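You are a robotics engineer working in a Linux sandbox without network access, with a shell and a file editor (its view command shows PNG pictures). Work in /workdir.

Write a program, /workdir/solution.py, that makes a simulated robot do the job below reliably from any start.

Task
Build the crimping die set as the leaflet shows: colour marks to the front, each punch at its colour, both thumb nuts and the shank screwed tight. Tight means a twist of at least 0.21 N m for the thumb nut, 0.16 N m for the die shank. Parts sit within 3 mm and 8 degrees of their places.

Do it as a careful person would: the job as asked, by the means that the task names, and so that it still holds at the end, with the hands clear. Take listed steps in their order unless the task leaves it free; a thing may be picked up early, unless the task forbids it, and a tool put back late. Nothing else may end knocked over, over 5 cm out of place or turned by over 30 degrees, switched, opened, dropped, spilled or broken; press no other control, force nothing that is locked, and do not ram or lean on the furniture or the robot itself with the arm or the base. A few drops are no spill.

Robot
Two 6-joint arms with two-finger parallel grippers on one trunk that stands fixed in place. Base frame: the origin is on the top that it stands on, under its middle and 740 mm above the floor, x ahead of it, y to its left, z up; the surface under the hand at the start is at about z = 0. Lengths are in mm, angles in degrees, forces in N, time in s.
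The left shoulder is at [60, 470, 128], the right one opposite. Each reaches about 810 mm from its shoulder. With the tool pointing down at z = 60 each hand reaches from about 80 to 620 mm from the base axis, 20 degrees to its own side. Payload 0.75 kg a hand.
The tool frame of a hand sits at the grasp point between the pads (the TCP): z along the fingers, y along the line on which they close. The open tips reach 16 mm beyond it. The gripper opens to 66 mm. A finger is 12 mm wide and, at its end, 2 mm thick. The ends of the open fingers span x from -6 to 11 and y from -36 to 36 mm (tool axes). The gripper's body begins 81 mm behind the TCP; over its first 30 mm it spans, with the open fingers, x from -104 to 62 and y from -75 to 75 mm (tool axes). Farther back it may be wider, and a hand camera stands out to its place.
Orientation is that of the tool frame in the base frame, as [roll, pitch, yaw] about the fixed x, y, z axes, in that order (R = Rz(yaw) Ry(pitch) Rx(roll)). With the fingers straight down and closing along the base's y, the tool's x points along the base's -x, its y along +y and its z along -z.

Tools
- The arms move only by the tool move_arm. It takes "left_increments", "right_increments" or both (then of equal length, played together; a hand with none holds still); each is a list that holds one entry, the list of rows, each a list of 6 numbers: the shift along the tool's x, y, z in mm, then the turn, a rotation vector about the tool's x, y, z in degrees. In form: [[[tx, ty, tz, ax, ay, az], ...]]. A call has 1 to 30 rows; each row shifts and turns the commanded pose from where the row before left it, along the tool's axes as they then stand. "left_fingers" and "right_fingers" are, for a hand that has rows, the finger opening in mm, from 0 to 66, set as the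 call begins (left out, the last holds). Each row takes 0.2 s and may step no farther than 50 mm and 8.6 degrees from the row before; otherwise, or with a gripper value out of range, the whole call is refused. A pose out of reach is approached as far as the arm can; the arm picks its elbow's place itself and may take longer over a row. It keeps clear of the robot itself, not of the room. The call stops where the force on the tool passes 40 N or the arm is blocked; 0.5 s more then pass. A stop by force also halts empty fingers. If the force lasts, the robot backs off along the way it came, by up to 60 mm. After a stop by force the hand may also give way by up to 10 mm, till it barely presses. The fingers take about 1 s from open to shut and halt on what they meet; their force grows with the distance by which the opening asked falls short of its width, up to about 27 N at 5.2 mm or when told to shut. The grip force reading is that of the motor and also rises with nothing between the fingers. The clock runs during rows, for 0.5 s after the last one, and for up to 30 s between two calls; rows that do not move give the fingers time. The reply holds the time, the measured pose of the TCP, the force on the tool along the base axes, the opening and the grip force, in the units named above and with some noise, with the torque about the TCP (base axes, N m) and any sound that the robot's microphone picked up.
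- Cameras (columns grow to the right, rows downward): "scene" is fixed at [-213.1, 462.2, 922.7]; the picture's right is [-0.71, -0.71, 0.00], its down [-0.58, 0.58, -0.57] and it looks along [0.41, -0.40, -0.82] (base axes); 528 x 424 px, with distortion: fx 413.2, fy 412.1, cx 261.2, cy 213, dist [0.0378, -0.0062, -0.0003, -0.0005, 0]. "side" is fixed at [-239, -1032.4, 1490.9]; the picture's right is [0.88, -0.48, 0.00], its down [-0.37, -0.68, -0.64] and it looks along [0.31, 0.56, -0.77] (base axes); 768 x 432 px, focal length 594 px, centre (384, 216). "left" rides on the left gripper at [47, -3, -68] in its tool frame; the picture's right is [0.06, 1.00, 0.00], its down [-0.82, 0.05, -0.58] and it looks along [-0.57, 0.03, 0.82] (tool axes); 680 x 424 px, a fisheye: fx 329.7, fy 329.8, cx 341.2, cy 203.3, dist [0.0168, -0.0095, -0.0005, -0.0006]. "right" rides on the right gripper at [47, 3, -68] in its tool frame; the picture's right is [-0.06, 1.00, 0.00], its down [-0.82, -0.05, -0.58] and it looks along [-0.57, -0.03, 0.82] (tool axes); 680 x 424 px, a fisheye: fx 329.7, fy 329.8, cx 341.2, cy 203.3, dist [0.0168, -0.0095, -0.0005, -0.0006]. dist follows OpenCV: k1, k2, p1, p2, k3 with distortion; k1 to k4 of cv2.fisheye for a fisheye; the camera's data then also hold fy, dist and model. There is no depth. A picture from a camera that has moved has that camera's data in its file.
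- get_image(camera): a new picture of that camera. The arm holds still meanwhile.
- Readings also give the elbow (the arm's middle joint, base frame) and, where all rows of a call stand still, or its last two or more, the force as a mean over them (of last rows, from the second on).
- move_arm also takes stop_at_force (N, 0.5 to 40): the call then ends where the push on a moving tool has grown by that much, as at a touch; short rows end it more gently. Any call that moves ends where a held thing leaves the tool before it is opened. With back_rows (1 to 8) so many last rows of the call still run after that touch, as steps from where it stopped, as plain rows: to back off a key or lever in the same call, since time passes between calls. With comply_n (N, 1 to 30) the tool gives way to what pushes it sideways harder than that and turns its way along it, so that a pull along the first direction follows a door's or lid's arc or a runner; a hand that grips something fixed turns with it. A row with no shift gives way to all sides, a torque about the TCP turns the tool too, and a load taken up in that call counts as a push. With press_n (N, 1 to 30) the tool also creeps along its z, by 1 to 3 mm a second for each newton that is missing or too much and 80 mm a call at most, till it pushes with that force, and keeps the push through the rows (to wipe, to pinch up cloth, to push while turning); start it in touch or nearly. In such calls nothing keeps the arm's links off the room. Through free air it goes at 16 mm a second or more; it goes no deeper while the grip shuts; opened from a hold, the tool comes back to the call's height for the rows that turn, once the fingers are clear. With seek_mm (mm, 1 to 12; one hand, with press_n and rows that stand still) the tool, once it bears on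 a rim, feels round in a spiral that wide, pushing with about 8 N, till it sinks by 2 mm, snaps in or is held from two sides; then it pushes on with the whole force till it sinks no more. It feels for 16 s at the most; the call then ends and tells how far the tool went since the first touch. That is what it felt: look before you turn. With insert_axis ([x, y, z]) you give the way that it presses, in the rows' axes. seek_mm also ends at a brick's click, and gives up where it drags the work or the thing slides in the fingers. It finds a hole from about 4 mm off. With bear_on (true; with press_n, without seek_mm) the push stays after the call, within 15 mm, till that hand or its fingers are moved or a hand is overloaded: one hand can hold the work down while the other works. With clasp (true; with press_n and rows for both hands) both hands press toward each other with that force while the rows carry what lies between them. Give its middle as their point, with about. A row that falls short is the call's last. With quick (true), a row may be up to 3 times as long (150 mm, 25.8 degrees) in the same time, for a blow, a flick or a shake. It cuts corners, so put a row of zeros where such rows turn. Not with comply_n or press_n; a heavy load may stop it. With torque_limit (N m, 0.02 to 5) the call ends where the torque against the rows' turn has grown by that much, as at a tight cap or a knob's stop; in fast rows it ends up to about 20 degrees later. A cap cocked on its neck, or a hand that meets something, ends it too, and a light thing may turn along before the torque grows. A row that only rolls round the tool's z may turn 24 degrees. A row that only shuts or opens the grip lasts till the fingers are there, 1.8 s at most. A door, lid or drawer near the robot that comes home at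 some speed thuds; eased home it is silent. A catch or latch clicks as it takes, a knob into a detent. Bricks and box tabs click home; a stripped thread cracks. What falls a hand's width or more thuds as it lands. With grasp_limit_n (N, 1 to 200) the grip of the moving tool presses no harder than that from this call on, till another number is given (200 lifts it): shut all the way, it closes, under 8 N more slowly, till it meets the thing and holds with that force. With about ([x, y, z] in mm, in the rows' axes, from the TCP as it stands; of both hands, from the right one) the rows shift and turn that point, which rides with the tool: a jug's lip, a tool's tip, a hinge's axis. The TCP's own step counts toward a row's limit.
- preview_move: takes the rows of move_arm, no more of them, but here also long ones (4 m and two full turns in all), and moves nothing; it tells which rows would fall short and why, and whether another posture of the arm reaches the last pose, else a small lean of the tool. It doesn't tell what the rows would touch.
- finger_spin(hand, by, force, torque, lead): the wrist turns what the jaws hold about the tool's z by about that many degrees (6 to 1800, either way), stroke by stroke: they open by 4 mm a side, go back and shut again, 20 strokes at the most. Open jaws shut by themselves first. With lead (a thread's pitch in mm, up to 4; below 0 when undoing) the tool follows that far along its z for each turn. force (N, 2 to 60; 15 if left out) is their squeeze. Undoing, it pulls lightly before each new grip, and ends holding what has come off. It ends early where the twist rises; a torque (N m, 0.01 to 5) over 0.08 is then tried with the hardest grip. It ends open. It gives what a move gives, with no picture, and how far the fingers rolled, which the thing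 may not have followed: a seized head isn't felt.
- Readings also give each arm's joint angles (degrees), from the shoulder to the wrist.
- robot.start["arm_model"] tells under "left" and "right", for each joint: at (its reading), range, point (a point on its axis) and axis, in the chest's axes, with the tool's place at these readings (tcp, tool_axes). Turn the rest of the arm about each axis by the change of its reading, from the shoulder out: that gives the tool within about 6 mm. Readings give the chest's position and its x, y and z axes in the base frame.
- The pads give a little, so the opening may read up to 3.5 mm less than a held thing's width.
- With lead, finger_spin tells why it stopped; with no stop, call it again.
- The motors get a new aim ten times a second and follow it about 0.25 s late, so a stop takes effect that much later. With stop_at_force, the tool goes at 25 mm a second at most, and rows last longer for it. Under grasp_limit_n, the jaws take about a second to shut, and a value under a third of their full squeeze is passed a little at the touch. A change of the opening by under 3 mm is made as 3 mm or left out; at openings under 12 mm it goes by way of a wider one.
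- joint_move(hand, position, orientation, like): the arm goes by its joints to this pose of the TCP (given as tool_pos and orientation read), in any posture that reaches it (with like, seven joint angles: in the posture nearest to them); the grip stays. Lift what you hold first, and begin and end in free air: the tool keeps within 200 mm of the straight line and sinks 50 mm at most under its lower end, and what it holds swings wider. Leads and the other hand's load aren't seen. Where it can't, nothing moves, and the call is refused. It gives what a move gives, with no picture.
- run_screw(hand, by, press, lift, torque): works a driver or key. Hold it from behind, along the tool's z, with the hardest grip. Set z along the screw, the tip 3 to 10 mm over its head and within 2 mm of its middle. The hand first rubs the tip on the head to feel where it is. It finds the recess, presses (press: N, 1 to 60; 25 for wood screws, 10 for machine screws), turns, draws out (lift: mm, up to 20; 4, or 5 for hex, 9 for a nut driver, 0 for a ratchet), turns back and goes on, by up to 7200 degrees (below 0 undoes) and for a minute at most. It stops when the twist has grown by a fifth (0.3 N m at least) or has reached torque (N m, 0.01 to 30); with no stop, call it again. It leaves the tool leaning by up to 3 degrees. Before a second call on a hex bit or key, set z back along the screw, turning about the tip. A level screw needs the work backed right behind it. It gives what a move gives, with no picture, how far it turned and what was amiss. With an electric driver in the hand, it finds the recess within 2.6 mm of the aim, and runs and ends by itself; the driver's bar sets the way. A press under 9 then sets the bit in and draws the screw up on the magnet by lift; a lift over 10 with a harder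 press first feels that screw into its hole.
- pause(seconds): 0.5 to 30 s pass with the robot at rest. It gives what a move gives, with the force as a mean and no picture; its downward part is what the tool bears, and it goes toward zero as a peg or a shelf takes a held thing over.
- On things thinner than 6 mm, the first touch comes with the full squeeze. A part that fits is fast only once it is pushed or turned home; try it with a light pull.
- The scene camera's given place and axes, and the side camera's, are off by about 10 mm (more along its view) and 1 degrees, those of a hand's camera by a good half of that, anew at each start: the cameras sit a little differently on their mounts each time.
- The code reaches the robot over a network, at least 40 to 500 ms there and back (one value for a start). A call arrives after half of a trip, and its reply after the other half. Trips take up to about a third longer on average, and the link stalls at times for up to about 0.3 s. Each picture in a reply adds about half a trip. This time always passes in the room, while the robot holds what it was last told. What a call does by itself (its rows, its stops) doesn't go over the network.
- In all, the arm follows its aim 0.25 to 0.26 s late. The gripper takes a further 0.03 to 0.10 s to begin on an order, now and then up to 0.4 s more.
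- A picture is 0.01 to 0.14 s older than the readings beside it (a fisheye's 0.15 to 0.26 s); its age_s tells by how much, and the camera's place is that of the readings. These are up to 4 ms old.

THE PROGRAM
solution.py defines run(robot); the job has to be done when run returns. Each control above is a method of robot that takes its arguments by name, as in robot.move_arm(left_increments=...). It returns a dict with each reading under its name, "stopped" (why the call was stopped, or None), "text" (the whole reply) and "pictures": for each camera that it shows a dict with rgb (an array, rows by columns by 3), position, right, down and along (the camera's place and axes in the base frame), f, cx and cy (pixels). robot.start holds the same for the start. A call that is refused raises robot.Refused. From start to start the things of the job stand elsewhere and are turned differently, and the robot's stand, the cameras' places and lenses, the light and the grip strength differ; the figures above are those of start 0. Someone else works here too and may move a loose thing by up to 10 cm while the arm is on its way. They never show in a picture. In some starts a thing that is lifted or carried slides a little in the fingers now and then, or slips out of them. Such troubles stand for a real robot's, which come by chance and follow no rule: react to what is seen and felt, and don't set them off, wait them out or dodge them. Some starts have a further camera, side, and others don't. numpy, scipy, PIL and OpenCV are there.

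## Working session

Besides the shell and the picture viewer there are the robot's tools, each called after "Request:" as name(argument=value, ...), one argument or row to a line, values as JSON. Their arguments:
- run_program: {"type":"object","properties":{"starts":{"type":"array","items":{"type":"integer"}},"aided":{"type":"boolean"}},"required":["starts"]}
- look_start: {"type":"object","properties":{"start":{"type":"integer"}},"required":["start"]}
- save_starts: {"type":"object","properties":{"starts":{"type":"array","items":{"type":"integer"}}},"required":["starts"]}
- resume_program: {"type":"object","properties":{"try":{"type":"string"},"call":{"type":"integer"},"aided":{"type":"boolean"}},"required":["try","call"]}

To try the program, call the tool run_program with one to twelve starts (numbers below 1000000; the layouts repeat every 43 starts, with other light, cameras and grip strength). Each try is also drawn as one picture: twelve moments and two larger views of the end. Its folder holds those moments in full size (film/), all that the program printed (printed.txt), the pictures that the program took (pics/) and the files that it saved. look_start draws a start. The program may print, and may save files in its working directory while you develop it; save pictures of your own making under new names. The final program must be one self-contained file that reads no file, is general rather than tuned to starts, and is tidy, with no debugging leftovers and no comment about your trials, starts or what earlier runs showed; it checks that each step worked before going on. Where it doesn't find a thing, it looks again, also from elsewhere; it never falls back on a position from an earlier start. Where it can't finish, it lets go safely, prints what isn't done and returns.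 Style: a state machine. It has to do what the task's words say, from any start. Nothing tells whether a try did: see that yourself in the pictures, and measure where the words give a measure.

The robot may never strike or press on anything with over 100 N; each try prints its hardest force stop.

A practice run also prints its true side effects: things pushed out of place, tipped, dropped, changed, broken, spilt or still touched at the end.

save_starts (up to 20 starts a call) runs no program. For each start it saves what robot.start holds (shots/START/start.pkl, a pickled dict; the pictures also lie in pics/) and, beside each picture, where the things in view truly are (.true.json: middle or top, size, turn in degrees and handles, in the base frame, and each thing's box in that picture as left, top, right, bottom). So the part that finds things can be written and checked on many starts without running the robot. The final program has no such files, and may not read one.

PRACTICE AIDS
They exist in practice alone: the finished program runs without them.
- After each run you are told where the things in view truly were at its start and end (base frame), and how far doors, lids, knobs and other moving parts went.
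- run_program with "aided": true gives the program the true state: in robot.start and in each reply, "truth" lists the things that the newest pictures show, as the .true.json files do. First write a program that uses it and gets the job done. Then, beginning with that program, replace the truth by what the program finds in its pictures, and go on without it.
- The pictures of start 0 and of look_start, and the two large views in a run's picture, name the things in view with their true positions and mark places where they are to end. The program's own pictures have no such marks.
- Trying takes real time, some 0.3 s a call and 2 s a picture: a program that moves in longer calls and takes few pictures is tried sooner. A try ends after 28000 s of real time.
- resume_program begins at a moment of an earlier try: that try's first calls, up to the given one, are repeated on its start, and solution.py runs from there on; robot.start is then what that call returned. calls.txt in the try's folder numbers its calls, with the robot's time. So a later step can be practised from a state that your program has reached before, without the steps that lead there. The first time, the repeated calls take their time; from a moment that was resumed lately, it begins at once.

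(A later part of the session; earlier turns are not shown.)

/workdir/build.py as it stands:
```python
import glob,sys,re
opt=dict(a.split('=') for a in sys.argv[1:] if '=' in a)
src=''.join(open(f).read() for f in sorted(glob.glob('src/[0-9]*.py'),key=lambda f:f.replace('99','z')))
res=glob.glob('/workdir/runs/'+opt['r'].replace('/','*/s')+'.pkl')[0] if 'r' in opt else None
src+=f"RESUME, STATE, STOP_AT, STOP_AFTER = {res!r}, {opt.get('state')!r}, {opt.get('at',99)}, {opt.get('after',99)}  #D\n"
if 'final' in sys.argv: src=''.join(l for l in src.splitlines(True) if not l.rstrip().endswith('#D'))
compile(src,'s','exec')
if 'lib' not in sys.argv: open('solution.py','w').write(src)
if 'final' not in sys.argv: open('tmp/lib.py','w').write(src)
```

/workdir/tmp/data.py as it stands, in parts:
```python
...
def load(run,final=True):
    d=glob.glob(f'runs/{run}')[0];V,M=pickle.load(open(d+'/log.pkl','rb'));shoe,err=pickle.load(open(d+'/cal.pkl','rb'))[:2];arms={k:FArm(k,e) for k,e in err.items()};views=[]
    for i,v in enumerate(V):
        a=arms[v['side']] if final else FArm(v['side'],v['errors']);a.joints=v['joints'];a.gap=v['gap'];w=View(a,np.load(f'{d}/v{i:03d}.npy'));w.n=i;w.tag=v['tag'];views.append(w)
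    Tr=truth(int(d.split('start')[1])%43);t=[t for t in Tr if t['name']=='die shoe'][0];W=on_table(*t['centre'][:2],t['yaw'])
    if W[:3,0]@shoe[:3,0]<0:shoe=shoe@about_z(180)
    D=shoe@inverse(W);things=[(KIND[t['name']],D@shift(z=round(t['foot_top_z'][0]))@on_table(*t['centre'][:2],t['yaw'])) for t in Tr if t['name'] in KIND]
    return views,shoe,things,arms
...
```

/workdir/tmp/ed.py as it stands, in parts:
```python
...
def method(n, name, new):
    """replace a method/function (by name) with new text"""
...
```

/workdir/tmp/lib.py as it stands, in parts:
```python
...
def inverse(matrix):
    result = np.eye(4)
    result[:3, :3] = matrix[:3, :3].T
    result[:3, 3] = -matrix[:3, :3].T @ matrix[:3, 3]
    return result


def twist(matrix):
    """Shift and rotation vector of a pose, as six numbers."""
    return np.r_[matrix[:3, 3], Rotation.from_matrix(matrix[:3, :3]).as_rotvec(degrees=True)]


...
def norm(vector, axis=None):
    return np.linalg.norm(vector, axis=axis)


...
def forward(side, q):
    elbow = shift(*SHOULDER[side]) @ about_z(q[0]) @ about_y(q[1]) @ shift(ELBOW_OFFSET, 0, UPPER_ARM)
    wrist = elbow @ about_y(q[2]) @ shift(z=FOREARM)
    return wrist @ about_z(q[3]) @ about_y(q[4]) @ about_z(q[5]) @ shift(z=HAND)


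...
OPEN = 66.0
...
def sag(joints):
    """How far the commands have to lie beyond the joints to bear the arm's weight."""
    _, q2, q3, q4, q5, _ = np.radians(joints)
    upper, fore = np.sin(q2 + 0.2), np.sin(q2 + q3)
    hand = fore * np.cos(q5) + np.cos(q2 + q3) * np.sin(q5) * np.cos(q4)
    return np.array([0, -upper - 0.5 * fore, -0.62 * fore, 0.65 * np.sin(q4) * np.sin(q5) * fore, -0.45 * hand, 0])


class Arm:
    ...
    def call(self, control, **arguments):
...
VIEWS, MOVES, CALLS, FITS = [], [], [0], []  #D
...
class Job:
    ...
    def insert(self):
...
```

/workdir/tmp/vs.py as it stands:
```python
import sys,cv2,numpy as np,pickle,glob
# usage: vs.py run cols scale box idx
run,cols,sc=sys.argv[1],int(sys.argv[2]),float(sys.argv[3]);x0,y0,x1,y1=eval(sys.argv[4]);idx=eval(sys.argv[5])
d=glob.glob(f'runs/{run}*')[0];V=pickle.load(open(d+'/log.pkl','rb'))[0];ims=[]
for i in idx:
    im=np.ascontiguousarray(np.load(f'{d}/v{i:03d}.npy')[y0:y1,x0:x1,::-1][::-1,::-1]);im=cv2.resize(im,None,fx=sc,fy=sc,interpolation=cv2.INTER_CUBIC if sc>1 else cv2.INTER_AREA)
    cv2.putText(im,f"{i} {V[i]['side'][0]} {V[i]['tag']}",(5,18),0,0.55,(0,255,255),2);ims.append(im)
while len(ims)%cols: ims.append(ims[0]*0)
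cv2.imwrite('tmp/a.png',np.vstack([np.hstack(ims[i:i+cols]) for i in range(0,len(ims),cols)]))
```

```bash
cd /workdir && cat src/4b_finder.py && sed -n 1,151p src/3_vision.py && cat tmp/ed.py tmp/n.sh
```

```text
# ---------------------------------------------------------------- finding things

MAP_CELL, MAP_CORNER = 4.0, np.array([-120.0, -700.0])
MAP_POINTS = np.dstack([*np.meshgrid(np.arange(-120, 840, MAP_CELL), np.arange(-700, 700, MAP_CELL), indexing="ij"), np.zeros((240, 350))])


def bare_table(views):
    """Maps of the table: how often each cell was seen bare, and how often it was seen at all."""
    bare, seen = np.zeros((2, *MAP_POINTS.shape[:2]), np.float32)
    for view in views:
        pixels = view.pixels(MAP_POINTS)
        shown = in_picture(pixels) * sample(view.open_pixels, pixels) * (norm(MAP_POINTS - view.camera[:3, 3], 2) < 700)
        bare += shown * sample(view.likeness("table"), pixels)
        seen += shown
    return bare, seen


def find_leaflet(bare, seen):
    """The leaflet's pose: a rectangle of its size where the table is never seen, with bare table around it."""
    table = np.where(seen > 0.5, np.minimum(bare, 1), 0.5).astype(np.float32)
    offsets = np.dstack(np.meshgrid(np.arange(-15, 36), np.arange(-65, 66), indexing="ij")) * MAP_CELL
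    best = -np.inf, None
    for yaw in range(-30, 31, 2):
        back, along = np.moveaxis(offsets @ rotation((0, 0, yaw))[:2, :2], -1, 0)
        inside = (back > 0) & (back < 70) & (abs(along) < LEAFLET_WIDTH / 2)
        around = (back > -24) & (back < 70) & (abs(along) < LEAFLET_WIDTH / 2 + 24) & ~inside
        score = cv2.matchTemplate(table, (around / around.sum() - inside / inside.sum()).astype(np.float32), cv2.TM_CCORR)
        cell = np.unravel_index(score.argmax(), score.shape)
        best = max(best, (score[cell], on_table(*MAP_CORNER + MAP_CELL * np.add(cell, (15, 65)), yaw)), key=lambda option: option[0])
    return best[1] if best[0] > 0.5 else None


def doubt_of(kind, lateral):
    return lateral, lateral, 1.2 + kind.raised / 2, 0.6, 0.6, 8


def share_shown(view, clear, patch, place):
    pixels = view.pixels(apply(place, np.vstack(patch.corners)))
    return (in_picture(pixels) * sample(clear, pixels)).mean()


def marks_agree(view, plate):
    """How much more the punch plate's marks look as they should with this pose than turned about."""
    def agreement(place):
        spots = view.pixels(apply(place, [(x, -16.5, 12) for x in (-PUNCH_PITCH, 0, PUNCH_PITCH)]))
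        return sum(sample(view.likeness(kind.colour), spot[None])[0] for kind, spot in zip(PUNCHES, spots))

    return agreement(plate) - agreement(plate @ about_z(180))


def fit_lying(view, kind, rest, place, covers):
    """Fits a part that lies about at this place; where its ends differ, it is tried both ways round."""
    fit = view.fit(rest.shape, place, covers, doubt_of(kind, 6), (3, 2, 1.5, 1.2, 1.2))
    if max(rest.yaws) < 180:
        return fit
    other = view.fit(rest.shape, fit.pose @ about_z(180), covers, doubt_of(kind, 6), (3, 2, 1.5, 1.2, 1.2))
    if kind is PUNCH_PLATE and rest.name == "upright" and abs(agreement := marks_agree(view, fit.pose)) > 0.5:
        return fit if agreement > 0 else other
    return max(fit, other, key=lambda option: option.support)


def candidates(view, kind, rest, likeness, clear):
    """Places in one picture where the part may lie in this way, each with a score."""
    height = rest.patch.bounds[..., 2].mean()
    for middle, size, area in view.blobs(likeness, 25)[:12]:
        x, y, _ = view.ground(middle, height)
        expected = cv2.contourArea(cv2.convexHull(view.pixels(np.vstack(rest.patch.corners) + (x, y, 0)).astype(np.float32)))
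        if not 0.2 * expected < area < 12 * expected or norm(view.camera[:3, 3] - (x, y, 0)) > 620:
            continue
        reach = int(np.clip(size * (0.5 if area < 1.3 * expected else 1), 5, 70))
        options = [view.overlap(likeness, rest.patch, on_table(x, y, yaw), reach, clear) for yaw in rest.yaws if yaw < 180 or kind.slant]
        score, place = max(options, key=lambda option: option[0])
        if score > 0.35:
            fit = fit_lying(view, kind, rest, view.overlap(likeness, rest.patch, place, 3, clear)[1], view.covers())
            yield Part(kind, rest, fit.pose, score=score * fit.support * min(1.0, share_shown(view, clear, rest.patch, fit.pose) + 0.2))


def colour_evidence(part, views, likenesses, clears):
    """How well the part's colour is seen at its place, over all pictures that show the place; None if none does."""
    scores, weights = [], []
    for view, likeness, clear in zip(views, likenesses, clears):
        if share_shown(view, clear, part.rest.patch, part.place) > 0.7:
            scores.append(view.overlap(likeness, part.rest.patch, part.place, 6, clear)[0])
            weights.append(norm(view.camera[:3, 3] - part.place[:3, 3]) ** -3)
    return np.average(scores, weights=weights) if scores else None


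def clash(a, b):
    """Whether two supposed parts take up the same room."""
    if {a.kind, b.kind} in [{RACK, punch} for punch in PUNCHES]:
        return False
    return any(p.shape.clearance(apply(q.pose, [(0, 0, z * q.kind.height) for z in (0.2, 0.5, 0.8)])) < 1.5 for p, q in ((a, b), (b, a)))


def find_parts(views, kinds, fixtures, any_way=()):
    """All parts of these kinds that the pictures show on the table, the surest first; those in any_way may have fallen over."""
    clears = [view.clear_of(fixtures) for view in views]
    found = []
    for colour in dict.fromkeys(kind.colour for kind in kinds):
        likenesses = [view.likeness(colour) * clear for view, clear in zip(views, clears)]
        for kind in (kind for kind in kinds if kind.colour == colour):
            for rest in kind.rests if kind in any_way or kind is SHANK else kind.rests[:1]:
                seen = [part for view, likeness, clear in zip(views, likenesses, clears) for part in candidates(view, kind, rest, likeness, clear)]
                distinct = []
                for part in sorted(seen, key=lambda part: -part.score):
                    if part.score > 0.15 and all(apart(part.place, other.place) > 12 for other in distinct):
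                        distinct.append(part)
                for part in distinct:
                    evidence = colour_evidence(part, views, likenesses, clears) or 0.3
                    part.score = np.sqrt(part.score * evidence) * (1 if rest.name == "upright" or kind is SHANK else 0.93)
                found += distinct
    chosen = []
    for part in sorted(found, key=lambda part: -part.score):
        if part.score > 0.3 and not any(clash(part, other) for other in chosen):
            chosen.append(part)
    return chosen


# ---------------------------------------------------------------- the hand cameras

WIDTH, HEIGHT = 680, 424
FOCAL, CENTRE = np.array([329.7, 329.8]), np.array([341.2, 203.3])
DISTORTION = np.array([-0.0006, -0.0005, -0.0095, 0.0168, 1.0])
MOUNTS = {"left": pose((47, -2.9, -68.25), (-28.07, -26.45, 83.62)), "right": pose((47, 2.9, -69), (-26.9, -28.5, 90.2))}


def project(points):
    """Pixels of points in the camera's frame."""
    out = np.hypot(points[..., 0], points[..., 1]) + 1e-9
    angle = np.arctan2(out, points[..., 2])
    return CENTRE + FOCAL * points[..., :2] * (angle * np.polyval(DISTORTION, np.minimum(angle, 1.4) ** 2) / out)[..., None]


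def rays(pixels):
    """Unit directions of pixels in the camera's frame."""
    flat = (np.asarray(pixels, float) - CENTRE) / FOCAL
    angle = bent = norm(flat, -1) + 1e-9
    for _ in range(4):
        angle = bent / np.polyval(DISTORTION, angle ** 2)
    return np.concatenate([flat * (np.sin(angle) / bent)[..., None], np.cos(angle)[..., None]], -1)


GRID = 4
GRID_RAYS = rays(np.dstack(np.meshgrid(np.arange(1.5, WIDTH, GRID), np.arange(1.5, HEIGHT, GRID))))


def in_picture(pixels, border=4):
    return ((pixels > border) & (pixels < (WIDTH - border, HEIGHT - border))).all(-1) & (norm(pixels - CENTRE, -1) < 335)


def sample(image, pixels):
    grid = pixels.reshape(len(pixels), -1, 2).astype(np.float32)
    values = cv2.remap(image, grid, None, cv2.INTER_LINEAR, borderMode=cv2.BORDER_REPLICATE)
    return values.reshape(pixels.shape[:-1] + image.shape[2:])


def nearest_edges(lab, pixels, normals, spread):
    """For each pixel, the offset along its normal to the likeliest edge, and that edge's strength."""
    steps = np.arange(-2 * spread - 1.5, 2 * spread + 1.51, 0.5)
    along = normals[:, ::-1] * (1, -1)
    probes = (pixels[:, None, None] + steps[:, None, None] * normals[:, None, None]
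              + np.array([-1.0, 0.0, 1.0])[:, None] * along[:, None, None])
    profile = sample(lab, probes).mean(2)
    slope = norm(profile[:, 3:] - profile[:, :-3], 2) / 1.5
    steps = (steps[3:] + steps[:-3]) / 2
    before, here, after = slope[:, :-2], slope[:, 1:-1], slope[:, 2:]
    score = ((here >= before) & (here > after)) * np.sqrt(np.minimum(here, 12)) * np.exp(-0.5 * (steps[1:-1] / spread) ** 2)
    best = np.arange(len(score)), score.argmax(1)
    a, b, c = before[best], here[best], after[best]
    offset = steps[1:-1][best[1]] + 0.5 * np.clip(0.5 * (a - c) / np.minimum(a - 2 * b + c, -1e-6), -0.5, 0.5)
    return offset, (score[best] > 0) * np.clip((b - 1) / 3, 0, 1)


@dataclass
class Fit:
    """A shape's pose found in a picture, the share of its edges that were seen, and how sure it is."""
    pose: np.ndarray
    support: float = 0.0
    count: int = 0
    information: np.ndarray = field(default_factory=lambda: np.zeros((6, 6)))


class View:
    """A picture from a hand camera, with the joint angles at which it was taken."""

    def __init__(self, arm, rgb):
        self.arm, self.rgb, self.joints, self.gap = arm, rgb, arm.joints, arm.gap

    @property
    def tool(self):
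        return self.arm.tool_at(self.joints)

    @property
    def camera(self):
        return self.tool @ self.arm.mount

    @cached_property
    def lab(self):
        lab = cv2.cvtColor(self.rgb.astype(np.float32) / 255, cv2.COLOR_RGB2Lab) * np.float32([1, 1.3, 1.3])
        return cv2.GaussianBlur(lab, (0, 0), 0.7)

    def pixels(self, points):
        return project(apply(inverse(self.camera), points))

    def ground(self, pixels, height=0.0):
        """Where the pixels' rays meet a level plane."""
        camera = self.camera
        direction = rays(pixels) @ camera[:3, :3].T
        return camera[:3, 3] + direction * ((height - camera[2, 3]) / np.minimum(direction[..., 2], -1e-3))[..., None]

    def covers(self):
        """What is always in the way of the camera: its own fingers."""
        return fingers(self.gap).moved(self.tool)

    def visible(self, shape, place, covers):
        """The shape's edge samples, in its own frame, that the camera sees past the covers."""
        camera = self.camera
        eye = apply(inverse(place), camera[:3, 3])
        points, tangents = shape.outline(eye)
        world = apply(place, points)
        keep = in_picture(project(apply(inverse(camera), world)))
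        points, tangents, world = points[keep], tangents[keep], world[keep]
        keep = ~(shape.hides(eye, points) | covers.hides(camera[:3, 3], world, grow=0.6))
        return points[keep], tangents[keep]

    def image_edges(self, place, points, tangents):
        relative = inverse(self.camera) @ place
        pixels = project(apply(relative, points))
        along = unit(project(apply(relative, points + 0.2 * tangents)) - pixels)
        return pixels, along[:, ::-1] * (-1, 1)

    def slide(self, shape, place, covers, reach):
        """Swings a pose about the camera, by up to reach pixels, to where its edges lie best on the picture's."""
        points, tangents = self.visible(shape, place, covers)
        if len(points) < 8:
            return place
        pixels, normals = self.image_edges(place, points[::1 + len(points) // 250], tangents[::1 + len(points) // 250])
        smooth = cv2.GaussianBlur(self.lab, (0, 0), 1.6)
        shifts = np.array(list(product(range(-reach, reach + 1, 2), repeat=2)))
        gx, gy = (sample(cv2.Sobel(smooth, -1, i, 1 - i) / 8, pixels[:, None] + shifts) for i in (1, 0))
        nx, ny = normals.T[:, :, None, None]
        score = np.clip(norm(gx * nx + gy * ny, 2) - norm(gx * ny - gy * nx, 2), 0, 2.5).mean(0)
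        score *= 1 - 0.15 * (norm(shifts, 1) / reach) ** 2
        middle, camera = pixels.mean(0), self.camera
        swing = pose(turn=np.degrees(np.cross(rays(middle), rays(middle + shifts[score.argmax()]))))
        return camera @ swing @ inverse(camera) @ place

    def fit(self, shape, place, covers, doubt, spreads=(4, 3, 2, 1.5, 1.2, 1.2), start=None):
        """Fits the shape's edges to the picture. doubt is the error expected of place, along and about its own axes."""
        prior = np.diag(1 / np.square(doubt, dtype=float))
        guess = place if start is None else start
        for spread in spreads:
            points, tangents = self.visible(shape, guess, covers)
            if len(points) < 8:
                return Fit(place)
            pixels, normals = self.image_edges(guess, points, tangents)
            offset, strength = nearest_edges(self.lab, pixels, normals, spread)
            relative = inverse(self.camera) @ guess
            nudged = np.array([apply(relative @ untwist(nudge), points) for nudge in np.eye(6) * 1e-3])
            jacobian = ((project(nudged) - pixels) * normals).sum(2).T / 1e-3
            strayed, step = twist(inverse(place) @ guess), np.zeros(6)
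            for _ in range(4):
                weight = 2 * strength / (1 + ((offset - jacobian @ step) / (0.4 * spread)) ** 2) ** 2
                information = jacobian.T @ (jacobian * weight[:, None])
                step = np.linalg.solve(information + prior, jacobian.T @ (weight * offset) - prior @ strayed)
            guess = guess @ untwist(step)
        support = ((abs(offset - jacobian @ step) < 0.8) & (strength > 0.2)).mean()
        return Fit(guess, support, len(points), information)

import glob
def sub(n, a, b, c=1):
    path=glob.glob(f'/workdir/src/{n}_*.py')[0]
    s=open(path).read(); assert a in s, (path,a); open(path,'w').write(s.replace(a,b,c))
def method(n, name, new):
    """replace a method/function (by name) with new text"""
    import re
    path=glob.glob(f'/workdir/src/{n}_*.py')[0]; L=open(path).read().split('\n')
    i=next(i for i,l in enumerate(L) if re.match(rf'\s*def {name}\(',l)); ind=len(L[i])-len(L[i].lstrip())
    j=i+1
    while j<len(L) and (not L[j].strip() or len(L[j])-len(L[j].lstrip())>ind): j+=1
    while not L[j-1].strip(): j-=1
    if not new.strip(): j+=1
    open(path,'w').write('\n'.join(L[:i]+(new.strip('\n').split('\n') if new.strip() else [])+L[j:]))
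#!/bin/bash
# n.sh RUN from-view-regex nlines : compact notes
f=$(ls -d /workdir/runs/$1*|head -1)/notes.txt
grep -v '^shoe\|^calib' $f | sed 's/  */ /g; s/\[ /[/g' | cut -c1-${W:-170} | awk -v p="$2" -v n="${3:-40}" -v b="${4:-0}" '{a[NR]=$0} !s && $0~p {s=NR} END{for(i=s-b;i<s+n&&i<=NR;i++)print a[i]}'
```

```bash
cd /workdir && cat tmp/ov.py; ls runs | tail -12; ls tmp; nproc; free -g | head -2; df -h /workdir | tail -1
```

```text
import sys,glob; sys.path.insert(0,'tmp')
from lib import *
import lib
lib.note=lambda *a:None
class R: pass
def rdir(run): return glob.glob(f'/workdir/runs/{run}*')[0]
def state(run,n):
    """job snapshot right after view n was taken, and the view"""
    d=rdir(run);V=pickle.load(open(d+'/log.pkl','rb'))[0];v=V[n]
    ss=sorted(int(f.split('/s')[-1][:-4]) for f in glob.glob(d+'/s[0-9]*.pkl'))
    for s in ss:
        job,name=lib.restore(R(),f'{d}/s{s}.pkl')
        if max(a.t for a in job.cell.arms)>v['t']+1e-3: break
        prev=job,name
    job=prev[0] if PREV[0] else job
    a=[a for a in job.cell.arms if a.side==v['side']][0];a.joints,a.gap=v['joints'],v['gap']
    w=View(a,np.load(f'{d}/v{n:03d}.npy'));w.n=n
    return job,w
PREV=[False]
def draw(view,items,half=70,sc=3,centre=None,label='',gain=1.0):
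    """items: (shape,place,covers)"""
    sh,pl,_=items[0]
    c=view.pixels(apply(pl,np.vstack(sh.corners)).mean(0)) if centre is None else np.array(centre,float)
    M=np.float32([[-sc,0,sc*(c[0]+half)],[0,-sc,sc*(c[1]+half)]])
    im=cv2.warpAffine(np.clip(view.rgb[...,::-1]*gain,0,255).astype(np.uint8),M,(int(2*half*sc),)*2,flags=cv2.INTER_CUBIC)
    for (sh,pl,cov),col in zip(items,((0,255,0),(255,0,255),(255,255,0))):
        p,_=view.visible(sh,pl,cov)
        for q in view.pixels(apply(pl,p)): cv2.circle(im,tuple(np.round((M@np.r_[q,1])*8).astype(int).tolist()),9,col,-1,cv2.LINE_AA,3)
    cv2.putText(im,f'{view.n} {label}',(4,16),0,.5,(0,255,255),2);return im
def mont(ims,cols):
    while len(ims)%cols: ims.append(ims[0]*0)
    cv2.imwrite('/workdir/tmp/a.png',np.vstack([np.hstack(ims[i:i+cols]) for i in range(0,len(ims),cols)]))
if __name__=='__main__':
    ims=[];half,sc,cols=float(sys.argv[1]),float(sys.argv[2]),int(sys.argv[3])
    for run,idx in zip(sys.argv[4::2],sys.argv[5::2]):
        for n in eval(idx):
            job,v=state(run,n);p=job.part
            P=v.tool@job.cell.held if job.cell.load else job.shoe@p.place if p.step else p.pose if p.rest else p.place
            it=[(p.kind.shape,P,v.covers())]
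            if job.cell.load and job.shoe is not None and not job.move.rest: it.append((job.bench.assembly(),job.shoe,job.cell.covers(v)))
            ims.append(draw(v,it,half,sc))
    mont(ims,cols)
013_start0
014_start0
014_start2
015_start0
016_start0
017_start0
018_start2
018_start9
019_start9
020_start9
021_start9
022_start9
__pycache__
a.png
b.png
c.png
cal.pkl
cal.py
cal2.py
cal3.py
cal4.py
data.py
dims.py
ed.py
fing.py
l.png
lib.py
m.py
m1.png
m2.png
mont.py
mos.py
mv.py
mv2.py
mv3.py
n.sh
ov.py
plot.py
sag.py
shoe.py
shoe2.py
show.py
sol_keep.py
t.py
t2.py
t3.py
t4.py
t5.py
t6.py
t7.py
t8.py
views.pkl
vs.py
z.py
z2.py
2
               total        used        free      shared  buff/cache   available
Mem:               3           0           3           0           0           3
/dev/vda        252G  3.0G   79G   4% /
```

```bash
cd /workdir && grep '^==\|TROUBLE\|^plan' runs/018_start9/notes.txt | tail -22 | cut -c1-200; tail -5 runs/018_start9/calls.txt | cut -c1-200; ls runs/018_start9 | grep -v '^v[0-9]\|^s[0-9]' | head
```

```text
== choose t=539 calls=412
plan guide bush upright [537.5 453.5] left 6.09 None [296.1 -29.1  72. ] [-64.   35.4  62.6  -1.9  71.3   1.9]
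== approach t=539 calls=412
== grasp t=549 calls=420
== lift t=555 calls=426
== align t=558 calls=429
== insert t=571 calls=440
== release t=580 calls=449
== verify t=586 calls=454
== choose t=586 calls=455
plan punch plate upright [436.7 161.8] left 0.44 None [303.3  46.5  76. ] [-60.   29.3  73.   -1.2  76.8  36. ]
== approach t=586 calls=455
TROUBLE move_arm was refused: row 22 steps farther than a row can; nothing moved
== recover t=586 calls=456
TROUBLE move_arm was refused: row 1 steps farther than a row can; nothing moved
== recover t=588 calls=458
== choose t=590 calls=460
plan punch plate upright [436.7 161.8] left 0.44 None [303.3  46.5  76. ] [-60.   29.3  73.   -1.2  76.8  36. ]
== approach t=590 calls=460
TROUBLE move_arm was refused: row 11 steps farther than a row can; nothing moved
== recover t=596 calls=462
TROUBLE move_arm was refused: row 1 steps farther than a row can; nothing moved
456 587.5 s move_arm
457 588.9 s move_arm
458 589.8 s move_arm
459 596.5 s move_arm
460 597.9 s move_arm
cal.pkl
calls.txt
film
film.png
log.pkl
notes.txt
pics
printed.txt
solution.py
```

```bash
cd /workdir && cat > tmp/e.py <<'E'
import sys; sys.path.insert(0,'tmp')
from ed import *
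method(5,'send','''
    def send(self, aims, opening=None, rest=0, **options):
        """Runs through the joint aims, one row each if it is short enough. Tells whether the arm got through unstopped."""
        self.opening = self.opening if opening is None else float(np.clip(opening, 0, OPEN))
        path = [self.aim]
        for q in aims:
            step = twist(inverse(forward(self.side, path[-1])) @ forward(self.side, q))
            path += list(np.linspace(path[-1], q, 2 + int(max(norm(step[:3]) / 49, norm(step[3:]) / 8.4)))[1:])
        path += path[-1:] * rest
        for first in range(0, len(path) - 1, 30):
            tools = [forward(self.side, q) for q in path[first:first + 31]]
            rows = [twist(inverse(a) @ b).round(4).tolist() for a, b in zip(tools, tools[1:])]
            before = self.joints  #D
            if not self.call("move_arm", **{self.side + "_increments": [rows], self.side + "_fingers": self.opening}, **options):
                return False
            self.aim = path[first + len(rows)]
            MOVES.append((self.side, self.t, before, self.aim, self.joints, self.force, self.gap, self.grip, len(rows), self.aim_known))  #D
        return True
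''')
E
python tmp/e.py && python build.py after=3 r=018_start9/455
```

```text
(no output)
```

Request:
resume_program(
  try="018_start9",
  call=455,
)

```text
start 9: the program ran to its end; ended at 644 s after 47 calls; force stops 0; side effects: die punch plate is still touched; picture: runs/023_start9/film.png
truly, at the start (base frame, mm): die shoe middle [307.0, 43.0, 63.0], turned -96.0 degrees; anvil middle [262.0, 226.0, 12.0], turned -8.0 degrees; strip guide middle [429.0, 9.0, 10.0], turned -105.0 degrees; stop post middle [331.0, 270.0, 20.0], turned 6.0 degrees; die spring middle [142.0, 215.0, 25.0], turned 68.0 degrees; guide bush middle [543.0, 449.0, 14.0], turned 60.0 degrees; strip guide middle [184.0, -80.0, 10.0], turned -41.0 degrees; stop post middle [176.0, 359.0, 20.0], turned 138.0 degrees; die spring middle [455.0, 314.0, 25.0], turned 158.0 degrees; guide bush middle [285.0, 308.0, 14.0], turned -175.0 degrees; punch plate middle [441.0, 158.0, 6.0], turned 82.0 degrees; wire punch middle [191.0, -319.0, 26.0], turned -82.0 degrees; sleeve punch middle [179.0, -236.0, 26.0], turned -82.0 degrees; trim punch middle [185.0, -277.0, 26.0], turned -82.0 degrees; top plate middle [482.0, -168.0, 11.0], turned 106.0 degrees; thumb nut middle [268.0, -195.0, 8.0], turned -121.0 degrees
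truly, at the end (base frame, mm): die shoe middle [307.0, 43.0, 63.0], turned -96.0 degrees; anvil middle [307.0, 43.0, 34.0], turned -96.0 degrees; strip guide middle [269.0, 47.0, 32.0], turned -96.0 degrees; stop post middle [302.0, -5.0, 42.0], turned -50.0 degrees; die spring middle [314.0, 119.0, 47.0], turned 40.0 degrees; guide bush middle [300.0, -33.0, 86.0], turned -7.0 degrees; strip guide middle [345.0, 39.0, 32.0], turned -96.0 degrees; stop post middle [312.0, 90.0, 42.0], turned -95.0 degrees; die spring middle [300.0, -33.0, 47.0], turned 115.0 degrees; guide bush middle [315.0, 119.0, 86.0], turned 175.0 degrees; punch plate middle [354.0, 147.0, 232.0], turned -120.0 degrees; wire punch middle [191.0, -319.0, 26.0], turned -82.0 degrees; sleeve punch middle [179.0, -236.0, 26.0], turned -82.0 degrees; trim punch middle [185.0, -277.0, 26.0], turned -82.0 degrees; top plate middle [482.0, -168.0, 11.0], turned 106.0 degrees; thumb nut middle [268.0, -195.0, 8.0], turned -121.0 degrees
lift: the left arm was stopped
align: the shoe is not where it was
recover: the shoe was not found again
recover: the shoe was not found again
Not done: punch plate, red punch, yellow punch, green punch, top plate, thumb nut, thumb nut, shank
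```

```bash
cd /workdir && W=220 tmp/n.sh 023 '==' 45; ls runs/023_start9 | grep '^v' | tr '\n' ' '
```

```text
== approach t=586 calls=455
 part 0 punch plate upright 0.84 0.90 156 [-0.4 0.4 0.5 -0.1 0.2 -0.1]
 close 1.0/4.7 0.9/0.3
 part 1 punch plate upright 0.85 0.78 156 [0. 0.4 -0.8 -0. 0.1 -0.1]
 close 0.3/3.3 0.2/2.1 0.8/-0.5
== grasp t=597 calls=463
 lower 1.0/7.6:2 1.7/2.1:2 0.5/0.2:0
 gap [3.5 7.4 3.7 1.3 0.8 3.6] 45.80 46.18 32.70 [0.9 -0. -0.3 0. 0.1 -0.2]
== lift t=602 calls=467
STOPPED left move_arm stopped in row 4 (left hand): the held thing left the tool; the commanded pose is now the measured one []
TROUBLE the left arm was stopped
== recover t=604 calls=469
== choose t=608 calls=472
== search t=608 calls=472
found punch plate upright 0.82 [432.1 164.5 2. ] 82.35
== choose t=610 calls=475
plan punch plate upright [432.1 164.5] left 0.44 None [303.3 46.5 76. ] [-59.7 29.5 72.8 -1.9 77. 36.5]
== approach t=610 calls=475
 part 3 punch plate upright 0.85 0.92 156 [-0.9 -0.3 -0.7 -0.2 0.2 0.2]
 close 0.5/4.5 0.3/1.4
 part 4 punch plate upright 0.85 0.76 156 [-0.3 0.7 -0.8 -0.2 0.2 -0. ]
 close 0.5/3.7 0.3/0.2
== grasp t=618 calls=482
 lower 1.1/6.4:1 1.5/4.6:2 0.7/2.7:2 1.0/0.4:1
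 gap [3.5 8.3 3.6 1.3 0.8 3.8] 45.80 46.02 33.00 [-0.9 -1. 0. -0. 0.1 -0.5]
== lift t=624 calls=487
 load 5 0.71 153 [-0.7 0.2 -0.2 0.9 0.1 0.3]
== align t=626 calls=490
 load 6 0.78 150 [0.2 -0.1 5.2 -0. 0.1 -0.2]
 shoe 6 0.00 0 [0. 0. 0. 0. 0. 0.]
TROUBLE the shoe is not where it was
== recover t=633 calls=492
TROUBLE the shoe was not found again
== recover t=639 calls=497
TROUBLE the shoe was not found again
v000.npy v001.npy v002.npy v003.npy v004.npy v005.npy v006.npy v007.npy v008.npy v009.npy v010.npy 
```

```bash
cd /workdir && python tmp/vs.py 023 2 0.8 0,0,680,424 "[4,5,6,7]"
```

```text
(no output)
```

View /workdir/tmp/a.png

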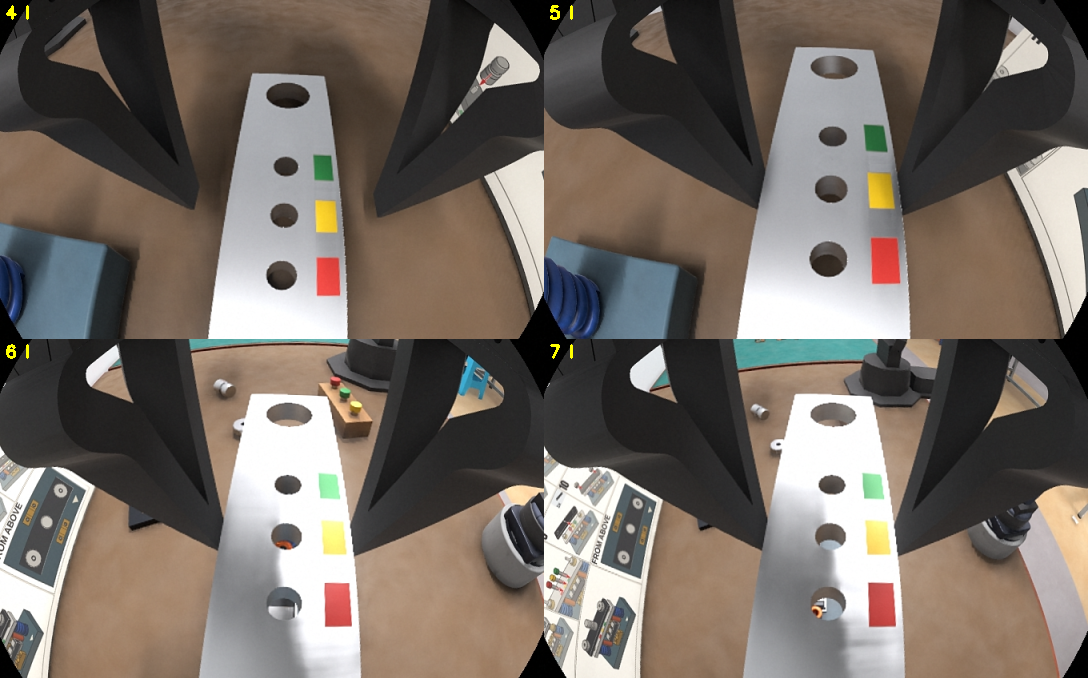

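```bash
cd /workdir && cat > tmp/mm.py <<'E'
import sys,glob,pickle; sys.path.insert(0,'tmp')
from lib import *
d=glob.glob(f'runs/{sys.argv[1]}*')[0]; V,M,F=pickle.load(open(d+'/log.pkl','rb'))
t0,t1=float(sys.argv[2]),float(sys.argv[3])
for side,t,before,aim,j,force,gap,grip,rows,known in M:
    if t0<=t<=t1:
        T=forward(side,j);A=forward(side,aim)
        print(f'{t:.1f} n{rows}',T[:3,3],'aim-',A[:3,3]-T[:3,3],'F',force,gap,grip)
E
python tmp/mm.py 023 596 640; sed -n 466,470p runs/023_start9/calls.txt | cut -c1-200; cat start0/pics/000_scene.true.json 2>/dev/null | head -c 600
```

```text
596.4 n2 [440.2 160.1  35.6] aim- [-1.5 -3.3  4.7] F [ 0.4 -0.7  1.4] 65.8 0.1
597.3 n2 [439.5 160.6  33. ] aim- [2.9 0.9 6. ] F [-1.8  0.6  1.6] 65.8 0.0
598.3 n2 [440.9 159.7  28.1] aim- [2.  1.5 4.6] F [ 0.7 -0.6  2.2] 65.8 0.1
599.2 n2 [441.5 161.4  22.6] aim- [1.5 0.9 4.4] F [-0.3  0.   2. ] 65.8 0.0
600.2 n2 [439.8 160.3  20.7] aim- [ 1.5 -6.1  7.9] F [-3.4  2.5  0.5] 65.8 0.0
602.0 n4 [440.2 159.5  20.8] aim- [ 1.1 -5.3  7.8] F [-3.4  2.9 -0.3] 45.8 32.7
602.9 n2 [437.9 161.   22.4] aim- [ 5.  -8.2 27.3] F [ 0.4  0.6 -5.4] 45.8 33.3
605.7 n4 [438.7 160.5  62.7] aim- [-0.4 -0.1 -0.2] F [ 0.9 -0.7  0. ] 0.0 26.1
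606.7 n2 [440.7 159.   83.2] aim- [ 2.4 -2.5 11.1] F [-0.3 -0.1 -2.5] 0.0 25.6
607.7 n2 [439.  159.9  79.2] aim- [ 1.8 -1.6 -1.5] F [-5.1  3.9 -0.5] 0.0 25.8
610.2 n6 [427.2 122.9 170.3] aim- [-0.1 -3.8 10.8] F [-5.3  6.2 -2.4] 66.0 0.1
613.3 n7 [437.3 162.8  76.2] aim- [ 2.7  1.1 16.9] F [ 4.8 -5.4  0.4] 66.0 0.0
615.0 n4 [436.8 161.9  42.3] aim- [-1.2 -2.5  3.8] F [ 1.1 -1.4  0.9] 66.0 0.1
615.9 n2 [436.2 162.5  39.2] aim- [-0.8 -2.8  4. ] F [0.5 0.  1.6] 66.0 0.0
617.2 n2 [435.3 162.2  37.6] aim- [-1.  -3.5  4.4] F [1.9 0.1 2.2] 66.0 0.0
618.1 n2 [435.5 162.4  34.1] aim- [3.  0.8 5.6] F [-1.4  0.8  1.4] 66.0 0.0
619.1 n2 [435.8 163.1  27.3] aim- [-0.1 -3.9  6.1] F [-1.6  0.6  1.3] 66.0 0.0
620.0 n2 [436.2 160.8  25.5] aim- [-1.  -2.9  5.2] F [ 1.6 -0.9  2.3] 66.0 0.1
621.0 n2 [435.3 161.8  23.6] aim- [2.7 1.4 4.8] F [ 0.4 -1.2  1.9] 66.0 0.1
622.0 n2 [436.8 162.1  21.3] aim- [ 5.9 -1.4  8.3] F [-2.7  1.4  1.3] 66.0 0.1
623.7 n4 [437.  162.9  20.9] aim- [ 5.7 -2.2  8.7] F [-4.   3.3  1.5] 45.8 33.0
624.7 n2 [435.2 164.2  25.6] aim- [ 8.6 -4.5 25.9] F [ 0.1  0.1 -5.4] 45.8 33.0
626.0 n4 [433.7 165.4  59.3] aim- [ 7.8 -4.  25.8] F [-1.1  1.6 -4. ] 45.8 33.3
632.7 n30 [303.2  39.7 177.9] aim- [-1.  -3.  12.8] F [-2.9  4.4 -3.4] 45.8 33.1
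634.6 n4 [303.2  39.5 177.9] aim- [-1.  -2.8 12.8] F [-1.5  3.3 -3.2] 45.8 33.0
636.6 n7 [304.2 109.6 271.7] aim- [-0.5  5.  19.1] F [ 2.2 -4.8 -1.4] 45.8 33.1
638.7 n7 [352.5 148.8 254.3] aim- [-1.5  2.6 16.1] F [ 5.4 -5.3  0.3] 45.8 32.9
466 600.2 s move_arm
467 602.0 s move_arm
468 602.9 s move_arm
469 604.4 s move_arm
470 605.7 s move_arm
```

```bash
cd /workdir && grep -A9 '^== align' runs/018_start9/notes.txt | grep 'shoe\|close\|load' | sed 's/  */ /g; s/\[ /[/g' | cut -c1-120 | head -48; grep '^calib' runs/018_start9/notes.txt | tail -1 | sed 's/  */ /g'
```

```text
 load 35 0.78 92 [-0. -0.1 2.5 -0.6 -0.5 -0.2]
 shoe 35 0.83 145 [0. -0.5 0.1 -0.3 0.1 -0. ]
 close 1.1/1.1
 load 36 0.67 90 [-0.1 0.3 0.3 1. 0.3 -0.2]
 shoe 36 0.68 125 [-0.2 0.3 -0.1 -0. -0.3 -0.1]
 close 0.2/-0.8
 load 42 0.64 75 [-0.3 -0. 0.5 -0. -0.7 0.2]
 shoe 42 0.72 254 [-0.9 -0.4 0.4 0.1 0.4 -0.3]
 close 0.4/5.5 0.6/1.2
 load 43 0.68 75 [0.3 0. -0.6 0.6 0.7 0.1]
 shoe 43 0.57 181 [0.5 -0.2 -0.1 -0.1 -0.4 0.1]
 close 1.0/2.4 0.5/1.6 0.4/1.5
 load 48 0.80 84 [0. -0. 0. 0. 0.1 0.2]
 shoe 48 0.66 303 [0.7 -0.6 0.7 -0.2 0.2 0.4]
 close 0.6/5.5 2.2/2.4 0.7/0.2
 load 49 0.82 85 [0.3 0.1 -0.6 -0.3 0.3 0.1]
 shoe 49 0.59 243 [-1.2 1.1 -0.8 0.3 0.3 -0. ]
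 close 0.7/1.9 0.4/1.1
 load 54 0.78 36 [-0.8 -0.1 0.9 -0.2 1.1 0. ]
 shoe 54 0.81 249 [-0.7 0. 1.2 -0.6 0.3 -0.5]
 close 1.5/8.2 1.4/0.3
 load 55 0.78 36 [-0. -0. 0.1 0.1 0.1 0. ]
 shoe 55 0.56 226 [-0.1 -0.1 -0.2 0.3 0. -0.3]
 close 1.0/2.3 0.7/-0.6 1.3/-3.0 0.3/-1.4
 load 60 0.84 37 [-0. 0. -0. -0.1 -0.3 -0. ]
 shoe 60 0.72 243 [0.7 -0.9 0.5 -0.5 -0.3 0.5]
 close 1.4/2.7 0.4/1.3
 load 61 0.78 37 [-0. 0. 0. 0. 0. 0.]
 shoe 61 0.54 223 [0.2 0.2 0.5 0.5 -0.1 0.2]
 close 0.2/4.2 1.0/1.8 0.7/0.6 1.1/-0.0 0.4/-1.6
 load 66 0.68 74 [0.2 -0. 0.3 0.2 -0.8 0. ]
 shoe 66 0.86 226 [-0.7 0.4 0.3 -0. -0.2 -0.2]
 close 2.0/4.0 0.6/0.9
 load 67 0.65 74 [-0.1 0. 0.2 -0. 0. 0. ]
 shoe 67 0.84 203 [-0.2 -0.6 0.2 -0.1 -0.1 -0. ]
 close 1.3/1.2 0.4/0.5
 load 72 0.52 66 [-0.1 0. 0.2 0. -0.1 -0. ]
 shoe 72 0.86 133 [0.5 0.5 0.4 -0.3 0.1 -0.2]
 close 0.5/1.3
 load 73 0.57 67 [0.1 0. -0.1 -0.2 0.1 0. ]
 shoe 73 0.87 144 [-0.6 -0.5 0.6 -0.2 0.4 0.2]
 close 0.4/4.3 0.8/2.3 0.6/-0.9 0.5/-0.0 0.3/-0.7
 load 78 0.83 81 [0. 0. -0. -0.2 0.1 -0. ]
 shoe 78 0.70 415 [0.2 -0.3 0.5 -0.1 -0.2 0.2]
 close 1.2/4.9 0.9/1.0
 load 79 0.78 81 [-0.1 -0. 0.1 0. -0. 0. ]
 shoe 79 0.74 297 [-0.1 -0.1 0.8 -0.1 -0.8 0. ]
 close 1.1/-0.2 0.6/-0.1 0.1/-0.3
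calib [302.9 46. 84.5] [11, 15] 1.32 [-0.5 -0.2 -0.3 2.6 1.9 -3.1 2.2 -2. -8.1 -0.2 0.3 0.5 4.2 -0.8 -1. ] [-0.2 0.2 0.1 1.7 0.3 -0.7 4.9 -3.2 -0. -0. 0.6 0.5 -4.2 0.8 1.1]
```

```bash
cd /workdir && cat > tmp/k.py <<'E'
import sys,glob,pickle; sys.path.insert(0,'tmp')
from lib import *
np.set_printoptions(precision=2)
for run in ('018_start9','023','018_start2','017'):
  d=glob.glob(f'runs/{run}*')[0]; V,M,F=pickle.load(open(d+'/log.pkl','rb'))
  X=[];Y=[]
  for side,t,before,aim,j,force,gap,grip,rows,known in M:
    if not known: continue
    J=np.array([(forward(side,j+1e-3*e)[:3,3]-forward(side,j)[:3,3])/np.radians(1e-3) for e in np.eye(6)])/1000
    X.append(J@force);Y.append(aim-j-sag(j))
  X=np.array(X);Y=np.array(Y)
  print(run,[ (np.polyfit(X[:,k],Y[:,k],1).round(2).tolist(), round(float(np.std(Y[:,k]-np.polyval(np.polyfit(X[:,k],Y[:,k],1),X[:,k]))),2), round(float(X[:,k].std()),2)) for k in range(3)])
E
python tmp/k.py
```

```text
018_start9 [([-0.49, 0.03], 0.26, 0.34), ([-0.25, -0.03], 0.58, 1.36), ([-0.27, 0.17], 0.34, 1.31)]
023 [([-0.48, -0.06], 0.28, 0.28), ([-0.45, 0.14], 0.49, 1.17), ([-0.28, 0.26], 0.31, 1.26)]
018_start2 [([-0.45, 0.12], 0.32, 0.27), ([-0.19, -0.06], 0.6, 0.96), ([-0.3, 0.25], 0.44, 1.16)]Traceback (most recent call last):
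  File "/workdir/tmp/k.py", line 5, in <module>
    d=glob.glob(f'runs/{run}*')[0]; V,M,F=pickle.load(open(d+'/log.pkl','rb'))
                                                      ~~~~^^^^^^^^^^^^^^^^^^^
FileNotFoundError: [Errno 2] No such file or directory: 'runs/017_start0/log.pkl'
```

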